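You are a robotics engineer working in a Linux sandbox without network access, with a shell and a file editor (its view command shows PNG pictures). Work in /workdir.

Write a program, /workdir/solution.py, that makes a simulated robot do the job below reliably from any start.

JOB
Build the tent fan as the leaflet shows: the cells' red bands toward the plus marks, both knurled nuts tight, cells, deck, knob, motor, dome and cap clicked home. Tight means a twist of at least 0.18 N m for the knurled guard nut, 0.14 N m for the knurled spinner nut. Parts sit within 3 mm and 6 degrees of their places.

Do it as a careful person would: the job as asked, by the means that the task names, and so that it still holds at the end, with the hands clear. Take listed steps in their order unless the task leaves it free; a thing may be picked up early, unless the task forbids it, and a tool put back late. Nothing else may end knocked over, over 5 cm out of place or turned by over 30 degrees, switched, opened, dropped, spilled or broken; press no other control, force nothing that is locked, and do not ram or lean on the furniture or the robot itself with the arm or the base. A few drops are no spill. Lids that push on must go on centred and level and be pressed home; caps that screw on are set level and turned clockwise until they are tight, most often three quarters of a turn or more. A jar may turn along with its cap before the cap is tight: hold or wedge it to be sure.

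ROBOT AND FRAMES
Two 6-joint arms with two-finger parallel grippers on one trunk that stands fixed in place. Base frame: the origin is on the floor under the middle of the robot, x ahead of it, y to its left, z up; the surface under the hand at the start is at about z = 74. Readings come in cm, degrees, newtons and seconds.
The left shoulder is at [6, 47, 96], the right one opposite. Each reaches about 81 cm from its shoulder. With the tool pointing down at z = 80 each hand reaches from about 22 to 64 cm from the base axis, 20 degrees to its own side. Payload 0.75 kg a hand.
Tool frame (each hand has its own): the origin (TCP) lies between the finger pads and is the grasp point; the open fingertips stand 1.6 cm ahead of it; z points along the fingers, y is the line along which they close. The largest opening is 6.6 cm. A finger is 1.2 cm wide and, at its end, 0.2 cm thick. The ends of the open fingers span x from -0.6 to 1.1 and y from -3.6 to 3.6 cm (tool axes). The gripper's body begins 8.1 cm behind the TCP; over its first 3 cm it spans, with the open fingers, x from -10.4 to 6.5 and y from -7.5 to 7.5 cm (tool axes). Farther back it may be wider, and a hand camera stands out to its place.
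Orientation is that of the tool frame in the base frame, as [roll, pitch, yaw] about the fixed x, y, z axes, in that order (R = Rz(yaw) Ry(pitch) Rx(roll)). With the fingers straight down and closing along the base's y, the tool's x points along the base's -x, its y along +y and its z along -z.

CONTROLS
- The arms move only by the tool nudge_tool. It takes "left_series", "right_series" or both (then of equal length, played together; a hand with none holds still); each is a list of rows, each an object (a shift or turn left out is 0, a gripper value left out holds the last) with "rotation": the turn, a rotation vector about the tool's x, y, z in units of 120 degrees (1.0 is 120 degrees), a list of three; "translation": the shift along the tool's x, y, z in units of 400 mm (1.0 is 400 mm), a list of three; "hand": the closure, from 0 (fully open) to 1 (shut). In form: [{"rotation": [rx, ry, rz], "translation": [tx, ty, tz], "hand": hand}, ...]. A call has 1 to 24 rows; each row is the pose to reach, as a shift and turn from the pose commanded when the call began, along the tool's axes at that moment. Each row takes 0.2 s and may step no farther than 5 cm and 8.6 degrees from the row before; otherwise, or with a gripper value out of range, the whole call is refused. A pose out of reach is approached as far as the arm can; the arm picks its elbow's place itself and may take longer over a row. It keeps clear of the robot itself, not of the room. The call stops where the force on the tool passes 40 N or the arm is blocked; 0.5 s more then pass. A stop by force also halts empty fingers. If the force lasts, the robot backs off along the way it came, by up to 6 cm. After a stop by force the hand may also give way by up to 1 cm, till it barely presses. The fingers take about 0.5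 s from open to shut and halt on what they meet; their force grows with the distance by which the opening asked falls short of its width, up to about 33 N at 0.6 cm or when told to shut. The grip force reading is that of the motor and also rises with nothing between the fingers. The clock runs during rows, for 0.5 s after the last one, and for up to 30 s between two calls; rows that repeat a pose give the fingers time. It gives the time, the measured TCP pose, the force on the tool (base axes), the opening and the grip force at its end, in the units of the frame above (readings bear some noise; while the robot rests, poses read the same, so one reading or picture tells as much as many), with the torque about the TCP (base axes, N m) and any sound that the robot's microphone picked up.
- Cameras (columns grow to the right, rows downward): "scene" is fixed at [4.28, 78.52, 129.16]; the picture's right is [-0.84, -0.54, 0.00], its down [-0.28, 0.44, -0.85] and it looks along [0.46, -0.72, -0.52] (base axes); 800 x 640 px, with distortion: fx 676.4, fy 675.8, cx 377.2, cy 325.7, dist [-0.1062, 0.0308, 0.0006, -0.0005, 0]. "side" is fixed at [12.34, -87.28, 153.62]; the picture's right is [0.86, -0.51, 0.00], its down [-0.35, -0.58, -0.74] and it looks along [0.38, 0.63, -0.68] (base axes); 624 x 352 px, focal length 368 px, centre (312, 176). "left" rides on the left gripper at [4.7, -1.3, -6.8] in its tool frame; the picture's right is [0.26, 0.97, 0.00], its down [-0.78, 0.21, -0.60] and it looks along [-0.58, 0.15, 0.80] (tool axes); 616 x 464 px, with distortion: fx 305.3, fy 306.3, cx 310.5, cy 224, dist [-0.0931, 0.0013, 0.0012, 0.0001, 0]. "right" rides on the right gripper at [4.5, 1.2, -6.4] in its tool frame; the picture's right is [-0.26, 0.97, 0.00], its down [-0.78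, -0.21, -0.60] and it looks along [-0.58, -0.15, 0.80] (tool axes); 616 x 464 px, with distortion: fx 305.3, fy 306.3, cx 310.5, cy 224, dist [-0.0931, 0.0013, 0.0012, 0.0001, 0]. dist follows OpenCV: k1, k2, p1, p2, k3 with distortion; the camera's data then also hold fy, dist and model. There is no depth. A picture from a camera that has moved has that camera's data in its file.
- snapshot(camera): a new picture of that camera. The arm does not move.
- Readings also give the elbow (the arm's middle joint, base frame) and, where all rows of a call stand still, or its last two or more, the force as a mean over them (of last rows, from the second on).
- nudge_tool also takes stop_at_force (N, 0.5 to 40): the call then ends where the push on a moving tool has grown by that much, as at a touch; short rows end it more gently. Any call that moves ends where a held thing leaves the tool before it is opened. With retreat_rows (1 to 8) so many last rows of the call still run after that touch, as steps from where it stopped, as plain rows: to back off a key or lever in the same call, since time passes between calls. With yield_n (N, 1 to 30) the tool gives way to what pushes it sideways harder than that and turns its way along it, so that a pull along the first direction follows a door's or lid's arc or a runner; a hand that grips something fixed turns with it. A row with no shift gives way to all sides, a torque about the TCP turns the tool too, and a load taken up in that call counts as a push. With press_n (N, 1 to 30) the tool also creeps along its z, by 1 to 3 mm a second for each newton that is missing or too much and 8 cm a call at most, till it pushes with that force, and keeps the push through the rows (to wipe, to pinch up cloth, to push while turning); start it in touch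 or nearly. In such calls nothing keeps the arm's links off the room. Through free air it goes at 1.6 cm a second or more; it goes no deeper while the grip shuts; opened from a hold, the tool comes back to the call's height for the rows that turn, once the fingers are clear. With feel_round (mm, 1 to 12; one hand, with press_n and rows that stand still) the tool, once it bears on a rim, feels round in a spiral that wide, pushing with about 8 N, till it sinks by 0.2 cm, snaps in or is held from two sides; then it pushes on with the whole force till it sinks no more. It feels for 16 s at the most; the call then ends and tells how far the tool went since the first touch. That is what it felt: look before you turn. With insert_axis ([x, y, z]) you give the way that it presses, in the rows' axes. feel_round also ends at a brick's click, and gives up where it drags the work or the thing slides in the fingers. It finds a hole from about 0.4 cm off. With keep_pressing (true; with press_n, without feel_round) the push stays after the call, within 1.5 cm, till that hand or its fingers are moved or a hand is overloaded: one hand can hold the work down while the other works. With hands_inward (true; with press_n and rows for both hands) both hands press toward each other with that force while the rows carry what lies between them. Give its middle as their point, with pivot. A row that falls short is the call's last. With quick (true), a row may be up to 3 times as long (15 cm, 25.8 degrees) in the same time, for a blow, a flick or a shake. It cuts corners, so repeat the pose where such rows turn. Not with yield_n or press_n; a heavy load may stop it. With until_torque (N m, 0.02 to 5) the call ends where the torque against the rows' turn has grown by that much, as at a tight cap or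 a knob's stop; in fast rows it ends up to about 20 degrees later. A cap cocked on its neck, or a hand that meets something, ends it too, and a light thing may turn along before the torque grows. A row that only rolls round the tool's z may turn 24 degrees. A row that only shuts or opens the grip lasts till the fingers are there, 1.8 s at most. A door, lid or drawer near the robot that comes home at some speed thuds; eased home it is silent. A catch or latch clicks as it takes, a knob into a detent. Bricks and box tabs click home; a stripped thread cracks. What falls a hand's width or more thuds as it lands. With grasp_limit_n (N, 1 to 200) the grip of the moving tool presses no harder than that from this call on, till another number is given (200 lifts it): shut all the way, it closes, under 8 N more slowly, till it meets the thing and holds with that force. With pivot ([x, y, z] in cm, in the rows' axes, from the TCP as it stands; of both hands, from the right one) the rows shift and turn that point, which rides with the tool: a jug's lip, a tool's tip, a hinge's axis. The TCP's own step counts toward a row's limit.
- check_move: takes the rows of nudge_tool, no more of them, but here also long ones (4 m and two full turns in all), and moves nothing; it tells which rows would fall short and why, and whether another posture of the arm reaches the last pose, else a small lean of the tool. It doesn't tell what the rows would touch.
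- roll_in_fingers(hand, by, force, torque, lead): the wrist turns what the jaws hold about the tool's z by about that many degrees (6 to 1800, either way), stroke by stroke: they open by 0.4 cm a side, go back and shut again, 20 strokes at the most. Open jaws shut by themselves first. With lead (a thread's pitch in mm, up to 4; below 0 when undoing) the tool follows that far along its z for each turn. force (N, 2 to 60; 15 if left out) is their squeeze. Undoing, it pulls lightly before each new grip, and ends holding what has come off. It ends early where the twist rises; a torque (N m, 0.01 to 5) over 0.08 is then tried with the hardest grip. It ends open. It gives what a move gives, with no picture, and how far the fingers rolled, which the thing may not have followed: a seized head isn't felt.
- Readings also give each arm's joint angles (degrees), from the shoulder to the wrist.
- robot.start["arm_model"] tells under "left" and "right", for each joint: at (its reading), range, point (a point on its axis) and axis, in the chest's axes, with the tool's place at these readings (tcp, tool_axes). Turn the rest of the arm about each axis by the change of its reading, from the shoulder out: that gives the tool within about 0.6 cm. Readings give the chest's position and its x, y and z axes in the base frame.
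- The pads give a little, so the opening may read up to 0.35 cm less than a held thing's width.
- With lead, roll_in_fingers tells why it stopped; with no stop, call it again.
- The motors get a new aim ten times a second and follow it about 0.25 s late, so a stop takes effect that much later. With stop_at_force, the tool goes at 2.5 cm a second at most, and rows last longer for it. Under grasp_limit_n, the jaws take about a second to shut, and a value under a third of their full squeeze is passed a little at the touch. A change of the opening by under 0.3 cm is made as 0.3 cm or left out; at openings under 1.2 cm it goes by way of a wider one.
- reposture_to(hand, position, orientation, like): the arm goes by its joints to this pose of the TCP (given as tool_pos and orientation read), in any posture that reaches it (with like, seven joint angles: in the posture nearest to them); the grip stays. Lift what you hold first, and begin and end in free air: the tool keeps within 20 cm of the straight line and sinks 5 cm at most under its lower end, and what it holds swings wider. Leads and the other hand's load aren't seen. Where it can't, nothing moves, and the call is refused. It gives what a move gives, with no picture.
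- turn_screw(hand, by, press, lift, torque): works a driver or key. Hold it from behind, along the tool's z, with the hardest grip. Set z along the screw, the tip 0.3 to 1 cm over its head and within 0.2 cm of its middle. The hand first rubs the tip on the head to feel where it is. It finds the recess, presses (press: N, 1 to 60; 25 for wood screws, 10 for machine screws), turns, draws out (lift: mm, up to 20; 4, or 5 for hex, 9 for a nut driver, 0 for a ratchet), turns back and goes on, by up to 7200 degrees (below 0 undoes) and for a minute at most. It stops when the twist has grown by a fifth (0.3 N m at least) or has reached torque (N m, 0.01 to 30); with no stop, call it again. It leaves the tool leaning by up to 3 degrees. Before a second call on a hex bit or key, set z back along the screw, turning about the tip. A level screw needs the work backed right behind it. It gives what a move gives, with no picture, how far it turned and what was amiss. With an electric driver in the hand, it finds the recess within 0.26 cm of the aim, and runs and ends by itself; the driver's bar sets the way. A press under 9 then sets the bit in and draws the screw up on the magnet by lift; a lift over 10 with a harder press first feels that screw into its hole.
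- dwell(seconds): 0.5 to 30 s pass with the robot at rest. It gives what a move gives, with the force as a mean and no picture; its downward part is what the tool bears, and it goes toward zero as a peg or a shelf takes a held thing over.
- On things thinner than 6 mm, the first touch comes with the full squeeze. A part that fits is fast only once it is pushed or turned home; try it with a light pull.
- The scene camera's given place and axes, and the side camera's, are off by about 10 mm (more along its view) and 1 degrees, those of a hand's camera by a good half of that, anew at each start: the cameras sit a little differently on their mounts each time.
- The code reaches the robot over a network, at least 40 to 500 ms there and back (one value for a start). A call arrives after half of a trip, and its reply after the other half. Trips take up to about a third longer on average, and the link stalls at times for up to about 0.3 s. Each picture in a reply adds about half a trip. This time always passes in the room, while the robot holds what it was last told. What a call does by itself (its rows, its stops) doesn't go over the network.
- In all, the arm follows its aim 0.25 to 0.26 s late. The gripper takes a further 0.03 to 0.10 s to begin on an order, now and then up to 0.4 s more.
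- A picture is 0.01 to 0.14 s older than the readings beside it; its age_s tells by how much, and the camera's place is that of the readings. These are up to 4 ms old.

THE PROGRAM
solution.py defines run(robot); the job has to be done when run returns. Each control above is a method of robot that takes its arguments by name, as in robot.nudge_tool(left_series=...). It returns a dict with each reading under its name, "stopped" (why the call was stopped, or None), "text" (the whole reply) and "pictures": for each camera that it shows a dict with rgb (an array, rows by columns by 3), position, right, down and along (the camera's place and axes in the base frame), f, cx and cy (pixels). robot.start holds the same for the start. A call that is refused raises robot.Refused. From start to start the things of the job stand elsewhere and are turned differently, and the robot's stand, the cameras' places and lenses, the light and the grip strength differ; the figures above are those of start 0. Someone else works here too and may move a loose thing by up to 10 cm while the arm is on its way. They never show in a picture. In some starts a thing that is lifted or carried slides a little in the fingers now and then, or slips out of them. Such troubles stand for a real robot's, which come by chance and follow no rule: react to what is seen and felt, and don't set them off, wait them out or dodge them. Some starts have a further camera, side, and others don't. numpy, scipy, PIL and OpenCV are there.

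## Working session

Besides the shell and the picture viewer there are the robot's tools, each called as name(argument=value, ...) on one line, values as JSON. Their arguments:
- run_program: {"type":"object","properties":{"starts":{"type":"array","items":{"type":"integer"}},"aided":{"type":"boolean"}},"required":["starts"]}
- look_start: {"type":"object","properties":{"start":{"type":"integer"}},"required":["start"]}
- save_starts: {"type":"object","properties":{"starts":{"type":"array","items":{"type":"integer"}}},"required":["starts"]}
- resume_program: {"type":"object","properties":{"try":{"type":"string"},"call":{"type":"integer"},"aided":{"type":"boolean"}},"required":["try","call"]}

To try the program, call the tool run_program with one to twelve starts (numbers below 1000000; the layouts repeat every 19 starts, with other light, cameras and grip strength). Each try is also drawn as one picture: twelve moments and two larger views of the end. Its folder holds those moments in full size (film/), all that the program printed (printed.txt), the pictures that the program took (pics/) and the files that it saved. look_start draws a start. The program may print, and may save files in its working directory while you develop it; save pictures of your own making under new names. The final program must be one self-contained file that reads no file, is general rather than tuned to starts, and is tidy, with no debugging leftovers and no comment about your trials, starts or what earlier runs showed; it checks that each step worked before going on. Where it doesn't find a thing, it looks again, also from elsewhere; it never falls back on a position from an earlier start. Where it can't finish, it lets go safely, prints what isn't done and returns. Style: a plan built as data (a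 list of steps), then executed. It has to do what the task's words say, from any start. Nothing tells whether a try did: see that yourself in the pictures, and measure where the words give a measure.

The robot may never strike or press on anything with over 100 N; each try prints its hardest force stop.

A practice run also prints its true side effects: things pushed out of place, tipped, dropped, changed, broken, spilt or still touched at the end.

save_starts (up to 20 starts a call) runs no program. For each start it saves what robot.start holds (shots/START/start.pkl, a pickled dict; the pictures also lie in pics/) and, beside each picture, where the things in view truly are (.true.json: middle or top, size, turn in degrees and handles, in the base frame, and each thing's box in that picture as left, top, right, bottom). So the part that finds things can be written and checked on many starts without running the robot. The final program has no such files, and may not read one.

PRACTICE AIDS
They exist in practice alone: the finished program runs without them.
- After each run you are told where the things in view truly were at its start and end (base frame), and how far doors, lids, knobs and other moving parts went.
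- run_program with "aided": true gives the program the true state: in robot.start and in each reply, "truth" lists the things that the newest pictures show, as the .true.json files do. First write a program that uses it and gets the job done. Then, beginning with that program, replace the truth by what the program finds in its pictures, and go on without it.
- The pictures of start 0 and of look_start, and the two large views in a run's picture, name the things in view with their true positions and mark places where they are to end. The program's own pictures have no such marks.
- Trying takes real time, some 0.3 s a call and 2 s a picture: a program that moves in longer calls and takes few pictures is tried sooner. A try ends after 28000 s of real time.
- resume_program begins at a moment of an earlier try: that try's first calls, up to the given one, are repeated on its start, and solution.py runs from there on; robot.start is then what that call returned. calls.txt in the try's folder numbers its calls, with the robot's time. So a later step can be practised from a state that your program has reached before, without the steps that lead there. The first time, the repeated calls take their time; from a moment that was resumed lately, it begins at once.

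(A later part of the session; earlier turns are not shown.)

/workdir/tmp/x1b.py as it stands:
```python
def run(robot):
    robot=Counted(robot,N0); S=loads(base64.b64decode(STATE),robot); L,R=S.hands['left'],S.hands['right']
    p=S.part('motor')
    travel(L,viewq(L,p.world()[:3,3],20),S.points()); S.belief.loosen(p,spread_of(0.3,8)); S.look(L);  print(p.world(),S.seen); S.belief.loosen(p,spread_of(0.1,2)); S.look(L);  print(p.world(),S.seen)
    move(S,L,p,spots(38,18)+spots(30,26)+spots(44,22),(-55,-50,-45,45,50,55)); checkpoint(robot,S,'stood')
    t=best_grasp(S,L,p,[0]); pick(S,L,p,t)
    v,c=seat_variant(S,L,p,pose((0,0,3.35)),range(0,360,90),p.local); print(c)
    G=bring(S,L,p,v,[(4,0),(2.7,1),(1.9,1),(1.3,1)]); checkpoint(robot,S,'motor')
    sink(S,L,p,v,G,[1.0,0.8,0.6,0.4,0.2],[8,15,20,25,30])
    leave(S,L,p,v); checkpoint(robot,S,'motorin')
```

```bash
cd /workdir && ls && wc -l src/*.py tmp/x1.py tmp/x1b.py && cat src/a_geom.py src/b_mesh.py
```

```text
build.py
crop.py
dev.py
mont.py
pics
py
runs
shots
solution.py
src
start0
tmp
   90 src/a_geom.py
  137 src/b_mesh.py
   98 src/c_parts.py
  146 src/d_vision.py
   57 src/e_arm.py
  107 src/ex_lib.py
  156 src/f_belief.py
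  120 src/g_motion.py
   68 src/h_sight.py
   79 src/i_room.py
   68 src/j_grasps.py
   79 tmp/x1.py
   10 tmp/x1b.py
 1215 total
import math
from collections import namedtuple
from functools import cached_property

import cv2
import numpy as np
from scipy.linalg import block_diag
from scipy.spatial.transform import Rotation

# ---------------------------------------------------------------- geometry
# Lengths are in cm. A pose is a 4 x 4 matrix; a step is (shift, rotation vector).

X, Y, Z = np.eye(3)
inv, norm = np.linalg.inv, np.linalg.norm


def unit(v):
    return np.asarray(v, float) / norm(v)


def spin(vector):
    return cv2.Rodrigues(np.asarray(vector, float))[0]


def spin_vector(matrix):
    return Rotation.from_matrix(matrix[:3, :3]).as_rotvec()


def pose(place=(0, 0, 0), axes=None, yaw=0.0):
    out = np.eye(4)
    out[:3, :3] = spin(Z * math.radians(yaw)) @ (np.eye(3) if axes is None else axes)
    out[:3, 3] = place
    return out


def turn(axis, degrees):
    return pose(axes=spin(unit(axis) * math.radians(degrees)))


def step_pose(step):
    return pose(step[:3], spin(step[3:6]))


def pose_step(frame):
    return np.concatenate([frame[:3, 3], spin_vector(frame)])


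def adjoint(frame):
    """Turns a step in the frame's own axes into the same step in its parent's axes."""
    out = np.zeros((6, 6))
    out[:3, :3] = out[3:, 3:] = frame[:3, :3]
    out[:3, 3:] = np.cross(frame[:3, 3], frame[:3, :3].T).T
    return out


def shifted(frame, by):
    return pose(by) @ frame


def carry(frame, points):
    return np.asarray(points, float) @ frame[:3, :3].T + frame[:3, 3]


def yaw_of(vector):
    return math.degrees(math.atan2(vector[1], vector[0]))


def wrap(degrees, period=360.0):
    return (degrees + period / 2) % period - period / 2


def angle(a, b):
    return math.degrees(math.atan2(norm(np.cross(a, b)), np.dot(a, b)))


def aligning(a, b):
    """The smallest rotation that takes direction a to direction b."""
    axis = np.cross(a, b)
    return spin(axis / max(norm(axis), 1e-12) * math.radians(angle(a, b)))


def gap(a, b):
    """Distance and angle (degrees) between two poses."""
    step = pose_step(inv(a) @ b)
    return norm(step[:3]), math.degrees(norm(step[3:]))


def blend(a, b, share):
    return a @ step_pose(pose_step(inv(a) @ b) * share)


# ---------------------------------------------------------------- meshes

# Each paint's brightness, red against blue and green against both (logarithms, relative to the
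# table's), then how far each of the three may stray.
COLOURS = {
    "table": (0.0, 0.0, 0.0, 0.45, 0.1, 0.07), "green": (-0.42, 0.25, 0.125, 0.45, 0.09, 0.075),
    "black": (-0.5, 0.21, -0.02, 0.65, 0.09, 0.06), "finger": (-0.95, 0.2, -0.01, 0.8, 0.1, 0.07),
    "cream": (0.53, 0.31, 0.0, 0.35, 0.085, 0.06), "white": (0.58, 0.22, -0.01, 0.4, 0.08, 0.06),
    "orange": (0.0, 0.9, 0.02, 0.45, 0.3, 0.12), "blue": (-0.2, -0.62, 0.15, 0.45, 0.3, 0.14),
    "red": (-0.25, 0.72, -0.25, 0.45, 0.27, 0.17), "grey": (0.24, 0.19, -0.02, 0.45, 0.08, 0.06),
    "board": (-0.27, 0.12, 0.2, 0.4, 0.11, 0.11), "steel": (0.2, 0.2, -0.01, 0.9, 0.09, 0.06),
    "hole": (-0.8, 0.05, 0.0, 0.8, 0.15, 0.08),
}
PAINT = {name: index for index, name in enumerate(COLOURS)}


class Shape:
    """A mesh of flat quadrangles with the edges by which it is tracked."""

    def __init__(self):
        self.points, self.faces, self.paints, self.edges = [], [], [], []

    def solid(self, points, faces, paints, tracked=True):
        first, first_face, open_edges = len(self.points), len(self.faces), {}
        self.points += [tuple(p) for p in points]
        for index, face in enumerate(faces):
            face = [first + corner for corner in face]
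            self.faces.append(face + face[-1:] * (4 - len(face)))
            self.paints.append(PAINT[paints if isinstance(paints, str) else paints[index]])
            for a, b in zip(face, face[1:] + face[:1]) if tracked else ():
                if (b, a) in open_edges:
                    self.edges.append((a, b, first_face + index, open_edges.pop((b, a))))
                else:
                    open_edges[a, b] = first_face + index
        return self

    def loft(self, loops, paints, tracked=True, closed=False):
        """Joins anticlockwise loops that run up the outside; the ends are capped or joined."""
        size, count = len(loops[0]), len(loops)
        paints = [paints] * (count + 1) if isinstance(paints, str) else paints
        points, faces, colours = list(np.concatenate(loops)), [], []
        for level in range(count if closed else count - 1):
            low, high = level * size, (level + 1) % count * size
            faces += [(low + k, low + (k + 1) % size, high + (k + 1) % size, high + k) for k in range(size)]
            colours += [paints[level]] * size
        for level, order in () if closed else ((0, -1), (count - 1, 1)):
            points.append(np.mean(loops[level], axis=0))
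            faces += [(len(points) - 1, level * size + k, level * size + (k + 1) % size)[::order]
                      for k in range(size)]
            colours += [paints[min(level, count - 2)]] * size
        return self.solid(points, faces, colours, tracked)

    def lathe(self, profile, paints, at=(0, 0), sides=32, **how):
        angles = np.arange(sides) * 2 * math.pi / sides
        ring = np.stack([np.cos(angles), np.sin(angles), 0 * angles], 1) * (1 + (math.pi / sides) ** 2 / 3)
        return self.loft([ring * r + (*at, z) for r, z in profile], paints, **how)

    def square(self, profile, paints, corner=0.0, **how):
        """Like lathe, for a square section with cut corners."""
        def loop(r, z):
            c = max(corner - (profile[0][0] - r) * 0.6, 0.01) if corner else 0
            quarter = [(r, r - c, z), (r - c, r, z)] if corner else [(r, r, z)]
            return np.concatenate([carry(turn(Z, 90 * k), quarter) for k in range(4)])
        return self.loft([loop(r, z) for r, z in profile], paints, **how)

    def spokes(self, path, thickness, paint):
        """Twenty wires along a path of (radius, height)."""
        path = np.array([(r, 0, z) for r, z in path])
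        loops = [[point + thickness * (math.cos(a) * Y + math.sin(a) * np.cross(unit(ahead), Y))
                  for a in np.radians(range(0, 360, 60))] for point, ahead in zip(path, np.gradient(path, axis=0))]
        for yaw in range(0, 360, 18):
            self.loft([carry(turn(Z, yaw), loop) for loop in loops], paint)
        return self

    def box(self, xs, ys, zs, paint, tracked=True):
        points = [(x, y, z) for z in zs for y in ys for x in xs]
        faces = [(0, 2, 3, 1), (4, 5, 7, 6), (0, 1, 5, 4), (2, 6, 7, 3), (0, 4, 6, 2), (1, 3, 7, 5)]
        return self.solid(points, faces, paint, tracked)

    def done(self):
        self.points, self.faces = np.array(self.points, float), np.array(self.faces)
        self.paints, self.edges = np.array(self.paints), np.array(self.edges, int).reshape(-1, 4)
        corners = self.points[self.faces]
        normals = np.cross(corners[:, 2] - corners[:, 0], corners[:, 3] - corners[:, 1])
        self.normals = normals / np.maximum(norm(normals, axis=1, keepdims=True), 1e-12)
        one, other = self.edges[:, 2], self.edges[:, 3]
        convex = ((corners[other].mean(1) - corners[one].mean(1)) * self.normals[one]).sum(1) < 0
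        self.sharp = (convex & ((self.normals[one] * self.normals[other]).sum(1) < 0.6)
                      | (self.paints[one] != self.paints[other]))
        self.middle = (self.points.min(0) + self.points.max(0)) / 2
        self.radius = norm(self.points - self.middle, axis=1).max()
        return self

    @cached_property
    def cloud(self):
        """Points all over the surface, about half a centimetre apart."""
        points = []
        for a, b, c, d in self.points[self.faces]:
            u, v = (np.linspace(0, 1, 2 + int(max(norm(one), norm(other)) / 0.4))
                    for one, other in ((b - a, c - d), (d - a, c - b)))
            near, far = a + u[:, None] * (b - a), d + u[:, None] * (c - d)
            points.append((near + v[:, None, None] * (far - near)).reshape(-1, 3))
        points = np.concatenate(points)
        points = points[np.argsort(-norm(points - self.middle, axis=1))]
        return points[np.unique(np.floor(points / 0.5), axis=0, return_index=True)[1]]

    def facing(self, frame):
        """Which faces show to an eye at the origin of the frame in which the shape has this pose."""
        eye = inv(frame)[:3, 3]
        return ((eye - self.points[self.faces[:, 0]]) * self.normals).sum(1) > 0


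def cast(rays, bodies):
    """Depth, paint, normal and body index met by rays from the origin; bodies are (shape, pose)."""
    count = len(rays)
    depth, paint = np.full(count, 1e3), np.zeros(count, int)
    normal, owner = np.zeros((count, 3)), np.full(count, -1)
    rays, headings = rays.astype(np.float32), rays / norm(rays, axis=1, keepdims=True)
    for index, (shape, frame) in enumerate(bodies):
        near = np.flatnonzero(norm(np.cross(headings, carry(frame, shape.middle)), axis=1) < shape.radius)
        if not len(near):
            continue
        shown = np.flatnonzero(shape.facing(frame))
        corners = carry(frame, shape.points)[shape.faces[shown]]
        sides = np.cross(np.roll(corners, -1, 1), corners).astype(np.float32)
        ray, face = np.nonzero(np.logical_and.reduce([rays[near] @ sides[:, k].T >= 0 for k in range(4)]))
        ray = near[ray]
        normals = shape.normals[shown[face]] @ frame[:3, :3].T
        far = (corners[face, 0] * normals).sum(1) / np.minimum((rays[ray] * normals).sum(1), -1e-9)
        order = np.argsort(-far)
        order = order[(far[order] > 0) & (far[order] < depth[ray[order]])]
        hit = ray[order]
        depth[hit], paint[hit] = far[order], shape.paints[shown[face[order]]]
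        normal[hit], owner[hit] = normals[order], index
    return depth, paint, normal, owner
```

```bash
cd /workdir && cat src/c_parts.py src/d_vision.py
```

```text
# ---------------------------------------------------------------- the parts
# Each part's frame has its origin in the middle of its underside, z up as it sits in the fan.

CELL_BAYS = (-4.2, -1.4, 1.4, 4.2)
PEGS = ((-2.0, -4.3), (2.4, -4.3))


def base_shape():
    rim = [(6.345 + 0.155 * math.cos(a), 2.845 + 0.155 * math.sin(a)) for a in np.radians(range(0, 181, 45))]
    shape = Shape().square([(6.5, 0.45), *rim, (6.19, 0.5)], "green", corner=0.25)
    for ys, mark in (((5.33, 6.08), "red"), ((-2.07, -1.58), "black")):
        shape.box((-5.55, 5.55), ys, (0.5, 1.8), "green")
        for x in CELL_BAYS:
            shape.box((x - 0.645, x + 0.645), ys, (1.8, 1.81), mark)
    for x in (0.0, 4.6):
        shape.box((x - 0.15, x + 0.15), (-5.4, -3.2), (0.5, 1.15), "green")
    for peg in PEGS:
        shape.lathe([(0.335, 0.5), (0.335, 1.15)], "green", at=peg, sides=12)
    return shape


def cell_shape():
    profile = [(0.75, -3.25), (0.9, -3.1), (0.9, 1.65), (0.9, 2.65), (0.9, 3.1), (0.75, 3.25)]
    return Shape().lathe(profile, ["blue", "blue", "red", "blue", "blue"], sides=24)


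def board_shape():
    shape = Shape().box((-4, 4), (-1.3, 1.3), (0, 0.16), "board")
    shape.box((-1.8, -0.25), (-0.67, 0.67), (0.16, 1.03), "black")
    shape.box((2.42, 3.58), (-0.58, 0.58), (0.16, 0.82), "steel")
    return shape.lathe([(0.28, 0.82), (0.28, 3.2)], "steel", at=(3, 0), sides=12)


def deck_shape():
    shape = Shape().square([(6.07, 0), (6.07, 0.5), (6.5, 0.5), (6.5, 0.8)], "black")
    shape.lathe([(2.4, 0.8), (2.4, 1.8)], "black")
    shape.lathe([(0.55, 0.8), (0.55, 0.81)], "hole", at=(4.2, -4.3), sides=16)
    return shape.box((-1.356, 1.356), (-1.356, 1.356), (1.8, 1.81), "finger")


def motor_shape():
    profile = [(1.65, 1), (1.65, 3), (1.06, 3), (1.06, 4.6), (0.55, 4.6), (0.55, 4.9), (0.25, 4.9), (0.25, 8.3)]
    shape = Shape().square([(1.3, 0), (1.3, 1)], "black")
    return shape.lathe(profile, ["steel", "steel", "black", "black", "steel", "steel", "steel"], sides=24)


def ring(outer, inner, low, high, paint, shape=None, sides=32):
    profile = [(outer, low), (outer, high), (inner, high), (inner, low)]
    return (shape or Shape()).lathe(profile, paint, closed=True, sides=sides)


def bowl_shape():
    shape = ring(3.13, 1.17, 0, 0.26, "cream", ring(7.55, 7.24, 1.17, 3.8, "cream", sides=64))
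    return shape.spokes([(3.1, 0.12), (6.43, 0.37), (7.27, 1.17)], 0.15, "cream")


def propeller_shape():
    shape = ring(1.5, 0.35, 0, 2.4, "orange")
    stations = ((1.5, -24, 24), (3.05, -21, 31), (4.8, -15.7, 35.4), (6.0, -8.6, 35.2), (6.69, 3.8, 26.6))
    for yaw in range(0, 360, 72):
        shape.loft([np.array([carry(turn(Z, yaw + side), (r, 0, z))
                              for side, z in ((low, 0.25), (high, 1.25), (high, 1.28), (low, 0.28))])
                    for r, low, high in stations], "orange")
    return shape


def dome_shape():
    profile = [(7.9, 0), (7.9, 0.97), (7.2, 0.97), (7.2, 0.6), (7.6, 0.6), (7.6, 0)]
    shape = Shape().lathe(profile, "green", closed=True, sides=64)
    shape.lathe([(2.4, 3.0), (2.4, 4.2), (1.58, 4.2), (1.58, 3.5)], "green")
    return shape.spokes([(2.4, 3.12), (6.38, 2.54), (7.42, 0.97)], 0.133, "green")


SHAPES = {name: shape.done() for name, shape in dict(
    base=base_shape(), deck=deck_shape(), bowl=bowl_shape(), dome=dome_shape(), propeller=propeller_shape(),
    cell=cell_shape(), board=board_shape(), motor=motor_shape(), sleeve=ring(2.87, 2.42, 0, 2.85, "white"),
    cap=Shape().lathe([(1.5, 0), (1.5, 0.65), (2.1, 0.65), (2.1, 1.24), (0.8, 1.4)], "cream"),
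    nut=ring(2.07, 1.13, 0, 1.17, "black"),
    spinner=Shape().lathe([(1.28, 0), (1.28, 1.16), (0.8, 1.5), (0.3, 1.6)], "grey"),
    knob=Shape().lathe([(1.1, 0), (1.1, 1.27), (0.95, 1.4)], "orange")).items()}


def finger_shape(width):
    """The two fingers in the tool's frame; only their straight front halves are tracked."""
    front = [[(1.91, 0.62, -3.7), (1.9, 2.49, -3.7), (-2.0, 2.39, -3.7), (-2.01, 0.52, -3.7)],
             [(0.872, 0, 1.536), (0.842, 0.19, 1.566), (-0.137, 0.19, 1.527), (-0.137, 0, 1.527)]]
    back = [[(ahead, inner, z), (ahead, outer, z), (behind, outer, z), (behind, inner - 0.13, z)]
            for ahead, behind, inner, outer, z in (
                (1.8, -3.2, 1.0, 3.2, -8), (1.85, -2.6, 0.92, 2.9, -5.95), (2.5, -2.5, 0.9, 2.8, -5.55),
                (2.8, -2.35, 0.85, 2.6, -5.0), (2.55, -2.15, 0.78, 2.4, -4.45), (2.0, -1.9, 0.68, 2.2, -3.7))]
    shape = Shape()
    for sign in (1, -1):
        for loops in (front, back):
            shape.loft([((np.array(loop) + Y * width / 2) * (1, sign, 1))[::sign] for loop in loops],
                       "finger", tracked=loops is front)
    return shape.done()

# ---------------------------------------------------------------- pictures and edge fitting

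OPPONENT = np.array([[1 / 3, 1 / 3, 1 / 3], [0.5, 0, -0.5], [-0.25, 0.5, -0.25]], np.float32)
TONES, LEEWAY = np.hsplit(np.array(list(COLOURS.values())), 2)
DARK_LIFT = 12.0


class Picture:
    """A picture with its lens, its colours taken relative to the table's."""

    def __init__(self, data, table_tone=None):
        self.rgb = data["rgb"].astype(np.float32)
        self.size = np.array(self.rgb.shape[1::-1])
        self.focal = np.array([data["f"], data.get("fy", data["f"])], float)
        self.centre = np.array([data["cx"], data["cy"]], float)
        self.dist = np.array(data.get("dist", np.zeros(5)), float)
        u, _, vt = np.linalg.svd(np.array([data["right"], data["down"], data["along"]], float).T)
        self.told = pose(data["position"], u @ vt)
        tones = self.tones(self.rgb[::4, ::4].reshape(-1, 3), 0.0)
        bluish = tones[(tones[:, 1] < -0.1) & (tones[:, 1] > -0.45) & (tones[:, 2] > 0) & (tones[:, 0] > 4.2)]
        enough = len(bluish) > len(tones) / 12 or table_tone is None
        self.table_tone = np.median(bluish if len(bluish) else tones, axis=0) if enough else table_tone

    def tones(self, rgb, reference=None):
        return np.log(np.maximum(rgb, 0) + DARK_LIFT) @ OPPONENT.T - (self.table_tone if reference is None else reference)

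    def project(self, points):
        x, y = (points[..., :2] / np.maximum(points[..., 2:], 0.1)).T
        k1, k2, p1, p2, _ = self.dist
        r2 = np.minimum(x * x + y * y, 3.0)
        gain = 1 + r2 * (k1 + k2 * r2)
        bent = np.stack([x * gain + 2 * p1 * x * y + p2 * (r2 + 2 * x * x),
                         y * gain + 2 * p2 * x * y + p1 * (r2 + 2 * y * y)]).T
        return bent * self.focal + self.centre

    def rays(self, pixels):
        pixels = np.asarray(pixels, float).reshape(-1, 2)
        rays = np.column_stack([(pixels - self.centre) / self.focal, np.ones(len(pixels))])
        for _ in range(8):
            rays[:, :2] += (pixels - self.project(rays)) / self.focal * 1.1
        return rays

    def inside(self, pixels, margin=0):
        return ((pixels > margin) & (pixels < self.size - 1 - margin)).all(-1)

    def sample(self, pixels):
        return cv2.remap(self.rgb, pixels.astype(np.float32), None, cv2.INTER_CUBIC, borderMode=cv2.BORDER_REPLICATE)


def tone_misfit(tones, paint, shade=0.0):
    """Squared distance of colours from those of a paint."""
    return (((tones - TONES[paint] - np.multiply.outer(shade, X)) / LEEWAY[paint]) ** 2).sum(-1)


class Outline:
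    """Points on the edges of one body that show in a picture, each with the edges found near it."""

    def __init__(self, picture, bodies, index, up, reach, spacing=3.0):
        self.picture, (shape, frame) = picture, bodies[index]
        shown, (a, b, one, other) = shape.facing(frame), shape.edges.T
        edges = np.flatnonzero((shown[one] != shown[other]) | (shown[one] & shape.sharp))
        ends = carry(frame, shape.points)
        edges = edges[np.minimum(ends[a[edges], 2], ends[b[edges], 2]) > 1.0]
        flat = picture.project(ends)
        lengths = np.minimum(norm(flat[a[edges]] - flat[b[edges]], axis=1), 600) + 1e-9
        marks = np.arange(spacing / 2, lengths.sum(), max(spacing, lengths.sum() / 900))
        which = np.searchsorted(np.cumsum(lengths), marks)
        share = ((np.cumsum(lengths)[which] - marks) / lengths[which])[:, None]
        start, end = shape.points[a[edges[which]]], shape.points[b[edges[which]]]
        points = start + share * (end - start)
        seen = carry(frame, points)
        pixels = picture.project(seen)
        along = picture.project(carry(frame, points + 0.01 * (end - start))) - pixels
        across = along[:, ::-1] * (1, -1) / np.maximum(norm(along, axis=1, keepdims=True), 1e-9)
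        beside = pixels[:, None] + np.array([-2.4, -0.5, 0.5, 2.4])[:, None] * across[:, None]
        depth, paint, normal, owner = (v.reshape(len(pixels), 4, *v.shape[1:])
                                       for v in cast(picture.rays(beside), bodies))
        shade = np.where(owner < 0, 0.0, 0.3 * (normal @ up - 1))
        tone = TONES[paint] + shade[..., None] * X
        own = (owner[:, 1:3] == index) & (np.abs(depth[:, 1:3] - seen[:, 2:]) < 0.35)
        change = norm(np.diff(tone, axis=1), axis=2)
        foot = (shown[one] != shown[other])[edges[which]] & (np.abs(depth[:, 1] - depth[:, 2]) < 0.3)
        clean = np.where(paint[:, 1] != paint[:, 2], (paint[:, 0] == paint[:, 1]) & (paint[:, 2] == paint[:, 3]),
                         (change[:, 0] < 0.08) & (change[:, 1] > 0.17) & (change[:, 2] < 0.08) & ~foot)
        keep = (picture.inside(pixels, 5) & own.any(1) & clean & (depth.min(1) > seen[:, 2] - 0.8)
                & (depth[:, 1:3].min(1) > seen[:, 2] - 0.35))
        self.points, self.pixels, self.across = points[keep], pixels[keep], across[keep]
        self.edge, self.share = edges[which][keep], share[keep]
        self.paint, self.shade = paint[keep, 1:3], shade[keep, 1:3]
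        self.count = len(self.points)
        self.offsets, self.worth, self.brighter = np.zeros((3, self.count, 5))
        if self.count and reach:
            self.search(reach)

    def search(self, reach):
        picture, rows = self.picture, np.arange(self.count)[:, None]
        steps = np.arange(-2 * int(reach + 4), 2 * int(reach + 4) + 1) / 2
        lines = self.pixels[:, None] + steps[:, None] * self.across[:, None]
        along = (self.across[:, ::-1] * (1, -1))[:, None]
        profile = sum(picture.sample(lines + k * along) for k in (-1.1, 0, 1.1)) / 3
        slope = np.gradient(cv2.GaussianBlur(profile, (7, 1), 1.1), 0.5, axis=1)
        strength = norm(slope, axis=2)
        mid, before, after = strength[:, 5:-5], strength[:, 4:-6], strength[:, 6:-4]
        left = picture.tones((profile[:, :-10] + profile[:, 1:-9]) / 2)
        right = picture.tones((profile[:, 10:] + profile[:, 9:-1]) / 2)
        misfit = sum(np.minimum(tone_misfit(tones, self.paint[:, k:k + 1], self.shade[:, k:k + 1]), 9.0)
                     for k, tones in enumerate((left, right)))
        expected = TONES[self.paint[:, 1]] - TONES[self.paint[:, 0]] + np.diff(self.shade) * X
        weights = np.where((self.paint[:, :1] == self.paint[:, 1:]), 1.0, (0.4, 1.6, 1.6))
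        expected, found = (expected * weights)[:, None], (right - left) * weights[:, None]
        agreement = (expected * found).sum(2) / (norm(expected, axis=2) * norm(found, axis=2) + 1e-6)
        contrast = mid / (profile[:, 5:-5].mean(2) + 40.0)
        worth = (np.exp(-misfit / 5) * np.clip(agreement + 0.1, 0, 1) * contrast ** 2 / (contrast ** 2 + 0.06 ** 2)
                 * ((mid >= before) & (mid > after)))
        best = np.argsort(-worth, axis=1)[:, :5]
        # Each edge is placed along the colour direction that shading and shadows disturb least.
        sides = [profile[rows, best + k] for k in (0, 10)]
        spread = 36.0 * np.eye(3) + sum(0.03 * side[..., None] * side[..., None, :] for side in sides)
        direction = np.linalg.solve(spread, (sides[1] - sides[0])[..., None])
        near = (slope[rows[..., None], best[..., None] + np.arange(1, 10)] @ direction)[..., 0]
        peak = np.argmax(near[..., 1:-1], axis=2)[..., None]
        before, mid, after = (np.take_along_axis(near, peak + k, 2)[..., 0] for k in range(3))
        finer = np.clip(0.25 * (before - after) / np.minimum(before - 2 * mid + after, -1e-9), -0.25, 0.25)
        self.offsets = steps[best + 2 + peak[..., 0]] + finer
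        self.worth, self.brighter = worth[rows, best], np.tanh(3 * (right - left)[rows, best, 0])

    def moved(self, frame):
        """How far each point lies across its edge from where it was sampled."""
        return ((self.picture.project(carry(frame, self.points)) - self.pixels) * self.across).sum(1)

    def pull(self, frame, blur, bloom=0.0):
        """Misfit, weight and brighter side of each point, the edges weighted by their nearness."""
        off = self.offsets + bloom * self.brighter - self.moved(frame)[:, None]
        weight = self.worth * np.exp(-0.5 * (off / blur) ** 2)
        total = weight.sum(1) + 1e-12
        return (weight * off).sum(1) / total, total / (total + 0.06), (weight * self.brighter).sum(1) / total

    def slopes(self, frame):
        """Derivatives of moved() by a step of the body in its own axes."""
        seen = carry(frame, self.points)
        flat = self.picture.project(seen)
        by_shift = np.stack([((self.picture.project(seen + 1e-3 * axis) - flat) * self.across).sum(1) / 1e-3
                             for axis in frame[:3, :3].T], 1)
        return np.hstack([by_shift, np.cross(self.points, by_shift)])
```

```bash
cd /workdir && cat src/e_arm.py src/f_belief.py
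```

```text
# ---------------------------------------------------------------- arm kinematics

SIDE = {"left": -1, "right": 1}
UPPER_ARM, FOREARM, HAND, ELBOW_BEND = 30.59, 30.0, 19.97, 11.25
JOINT_RANGE = np.array([[-175, 175], [-104, 70], [17, 178], [-175, 175], [-105, 126], [-175, 175]], float)
DOWN = np.diag([-1.0, 1.0, -1.0])


def shoulder(side):
    return np.array([6.0, -47.0 * SIDE[side], 96.0])


def about_z(degrees):
    c, s = math.cos(math.radians(degrees)), math.sin(math.radians(degrees))
    return np.array([[c, -s, 0], [s, c, 0], [0, 0, 1]])


def about_y(degrees):
    c, s = math.cos(math.radians(degrees)), math.sin(math.radians(degrees))
    return np.array([[c, 0, s], [0, 1, 0], [-s, 0, c]])


def chain(side, q):
    """The tool's pose, and a point on each joint's axis with that axis."""
    sign, top = SIDE[side], shoulder(side)
    waist = about_z(sign * q[0])
    elbow = top + waist @ about_y(q[1] + ELBOW_BEND)[:, 2] * UPPER_ARM
    forearm = waist @ about_y(q[1] + q[2]) @ about_z(sign * q[3])
    wrist = elbow + forearm[:, 2] * FOREARM
    tool = np.eye(4)
    tool[:3, :3] = forearm @ about_y(q[4]) @ about_z(sign * q[5])
    tool[:3, 3] = wrist + tool[:3, 2] * HAND
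    axes = [sign * Z, waist[:, 1], waist[:, 1], sign * forearm[:, 2], forearm[:, 1], sign * tool[:3, 2]]
    return tool, np.array([top, top, elbow, wrist, wrist, wrist]), np.array(axes)


def forward(side, q):
    return chain(side, q)[0]


def inverse(side, tool):
    """Joint angles for a tool pose, elbow up and wrist bent down; out of reach, the arm is stretched."""
    sign, wrist = SIDE[side], tool[:3, 3] - tool[:3, 2] * HAND - shoulder(side)
    bend = math.acos(np.clip((wrist @ wrist - UPPER_ARM ** 2 - FOREARM ** 2) / (2 * UPPER_ARM * FOREARM), -1, 1))
    lean = angle(wrist, Z) - yaw_of((UPPER_ARM + FOREARM * math.cos(bend), FOREARM * math.sin(bend)))
    q2, q3 = lean - ELBOW_BEND, math.degrees(bend) + ELBOW_BEND
    rest = (about_z(yaw_of(wrist)) @ about_y(q2 + q3)).T @ tool[:3, :3]
    return np.array([sign * yaw_of(wrist), q2, q3, sign * yaw_of(rest[:, 2]), angle(rest[:, 2], Z),
                     sign * yaw_of((-rest[2, 0], rest[2, 1]))])


def jacobian(side, q):
    """Step of the tool, in its own axes, for a degree of each joint."""
    tool, points, axes = chain(side, q)
    return math.radians(1) * np.hstack([np.cross(axes, tool[:3, 3] - points) @ tool[:3, :3], axes @ tool[:3, :3]]).T



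# ---------------------------------------------------------------- what is known, and how well

TABLE = 74.0


def spread_of(shift, degrees):
    """Covariance of a step; each argument is one deviation or three."""
    return np.diag(np.concatenate([np.ones(3) * shift, np.ones(3) * np.radians(degrees)]) ** 2)


class Body:
    """Something with an uncertain pose in its parent's frame."""

    def __init__(self, local, parent=None, shape=None):
        self.local, self.parent, self.shape, self.slot = local, parent, shape, None

    def world(self):
        return self.local if self.parent is None else self.parent.world() @ self.local

    def own_slopes(self):
        return np.eye(6)

    def correct(self, step):
        self.local = self.local @ step_pose(step)


class Belief:
    """A Kalman filter over the arms' errors, the cameras' mounts and the parts' poses."""

    def __init__(self):
        self.bodies, self.spread = [], np.zeros((0, 0))

    def add(self, body, spread):
        body.slot = slice(len(self.spread), len(self.spread) + len(spread))
        self.bodies.append(body)
        self.spread = np.pad(self.spread, (0, len(spread)))
        self.spread[body.slot, body.slot] = spread
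        return body

    def slopes(self, body):
        """The step of a body, in its own axes, for a change of the state."""
        out, below = np.zeros((6, len(self.spread))), np.eye(4)
        while body is not None:
            if body.slot:
                out[:, body.slot] = adjoint(inv(below)) @ body.own_slopes()
            body, below = body.parent, body.local @ below
        return out

    def relative(self, body, other):
        """A body's pose in another's frame, and its slopes."""
        frame = body.world() if other is None else inv(other.world()) @ body.world()
        return frame, self.slopes(body) - adjoint(inv(frame)) @ self.slopes(other)

    def fuse(self, slopes, noise, stiffness, pull):
        """Takes in a measurement of a step, given as the curvature and slope of its misfit."""
        link = self.spread @ slopes.T
        gain = link @ inv(np.eye(len(pull)) + stiffness @ (slopes @ link + noise))
        self.spread -= gain @ stiffness @ link.T
        self.spread = (self.spread + self.spread.T) / 2
        change = gain @ pull
        for body in self.bodies:
            body.correct(change[body.slot])

    def attach(self, body, parent):
        """From now on the body moves with this parent."""
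        local, slopes = self.relative(body, parent)
        mapping = np.eye(len(self.spread))
        mapping[body.slot] = slopes
        self.spread, body.local, body.parent = mapping @ self.spread @ mapping.T, local, parent

    @staticmethod
    def in_own_axes(body, spread):
        turning = adjoint(pose(axes=body.world()[:3, :3].T))
        return turning @ spread @ turning.T

    def loosen(self, body, spread):
        """The body may have moved by so much, along the world's axes."""
        self.spread[body.slot, body.slot] += self.in_own_axes(body, spread)

    def reset(self, body, local, parent, spread):
        body.local, body.parent = local, parent
        self.spread[body.slot], self.spread[:, body.slot] = 0, 0
        self.loosen(body, spread)


class Arm(Body):
    """The tool where it truly is: the readings with offsets of the joints and the stand, and some slack."""

    SLACK = spread_of(0.05, 0.13)

    def __init__(self, belief, side):
        super().__init__(np.eye(4))
        self.belief, self.side, self.q, self.errors = belief, side, np.zeros(6), np.zeros(18)
        belief.add(self, block_diag(np.diag([0.8, 0.6, 0.5, 2.3, 1.5, 3.0]) ** 2, spread_of(0.3, 0.35), self.SLACK))
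        self.camera = belief.add(Body(np.eye(4), self), spread_of((0.5, 0.5, 1.0), 0.6))
        self.fingers = Body(np.eye(4), self)

    def stand(self):
        top = shoulder(self.side)
        return pose(top) @ step_pose(self.errors[6:12]) @ pose(-top)

    def tool_at(self, q):
        return self.stand() @ forward(self.side, q + self.errors[:6]) @ step_pose(self.errors[12:])

    def joints_for(self, tool):
        """The readings at which the tool truly has this pose."""
        return inverse(self.side, inv(step_pose(self.errors[12:]) @ inv(tool) @ self.stand())) - self.errors[:6]

    def own_slopes(self):
        by_stand = adjoint(inv(self.local) @ pose(shoulder(self.side)))
        return np.hstack([jacobian(self.side, self.q + self.errors[:6]), by_stand, np.eye(6)])

    def correct(self, step):
        self.errors += step
        self.local = self.tool_at(self.q)

    def moved_to(self, told):
        """Takes a new reading; the farther the tool went, the less its old slack tells."""
        distance, degrees = gap(forward(self.side, self.q), told)
        kept, slack = math.exp(-distance / 20 - degrees / 60), slice(self.slot.stop - 6, self.slot.stop)
        self.belief.spread[slack] *= kept
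        self.belief.spread[:, slack] *= kept
        self.belief.spread[slack, slack] += (1 - kept ** 2) * self.SLACK
        self.errors[12:] *= kept
        self.q = inverse(self.side, told)
        self.local = self.tool_at(self.q)


Fit = namedtuple("Fit", "frame share count stiffness pull")
MODEL_NOISE = spread_of(0.012, 0.08)


def fit_edges(picture, others, shape, start, spread, up):
    """Moves a shape from a pose in the camera's frame, known within this spread, onto the picture's edges."""
    frame, prior, blur = start, inv(spread), None
    outline = Outline(picture, [(shape, frame), *others], 0, up, 0, spacing=8.0)
    if outline.count >= 3:
        slopes = outline.slopes(frame)
        blur = np.clip(np.sqrt(((slopes @ spread) * slopes).sum(1).mean()), 1.5, 16)
    while blur:
        outline = Outline(picture, [(shape, frame), *others], 0, up, 2.5 * blur + 1, spacing=3.0 + blur / 3)
        if outline.count < 6:
            break
        for _ in range(3):
            for _ in range(3):
                misfit, weight, _ = outline.pull(frame, blur)
                slopes, weight = outline.slopes(frame), weight / (blur ** 2 * (1 + outline.count / 100))
                stiffness, pull = slopes.T @ (slopes * weight[:, None]), slopes.T @ (weight * misfit)
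                gone = pose_step(inv(start) @ frame)
                frame = frame @ step_pose(np.linalg.solve(stiffness + prior, pull - prior @ gone))
            if blur <= 0.8:
                return Fit(frame, outline.pull(frame, 0.6)[1].mean(), outline.count, stiffness, pull + stiffness @ gone)
            blur = max(0.7 * blur, 0.8)
    return Fit(start, 0.0, 0, None, None)
```

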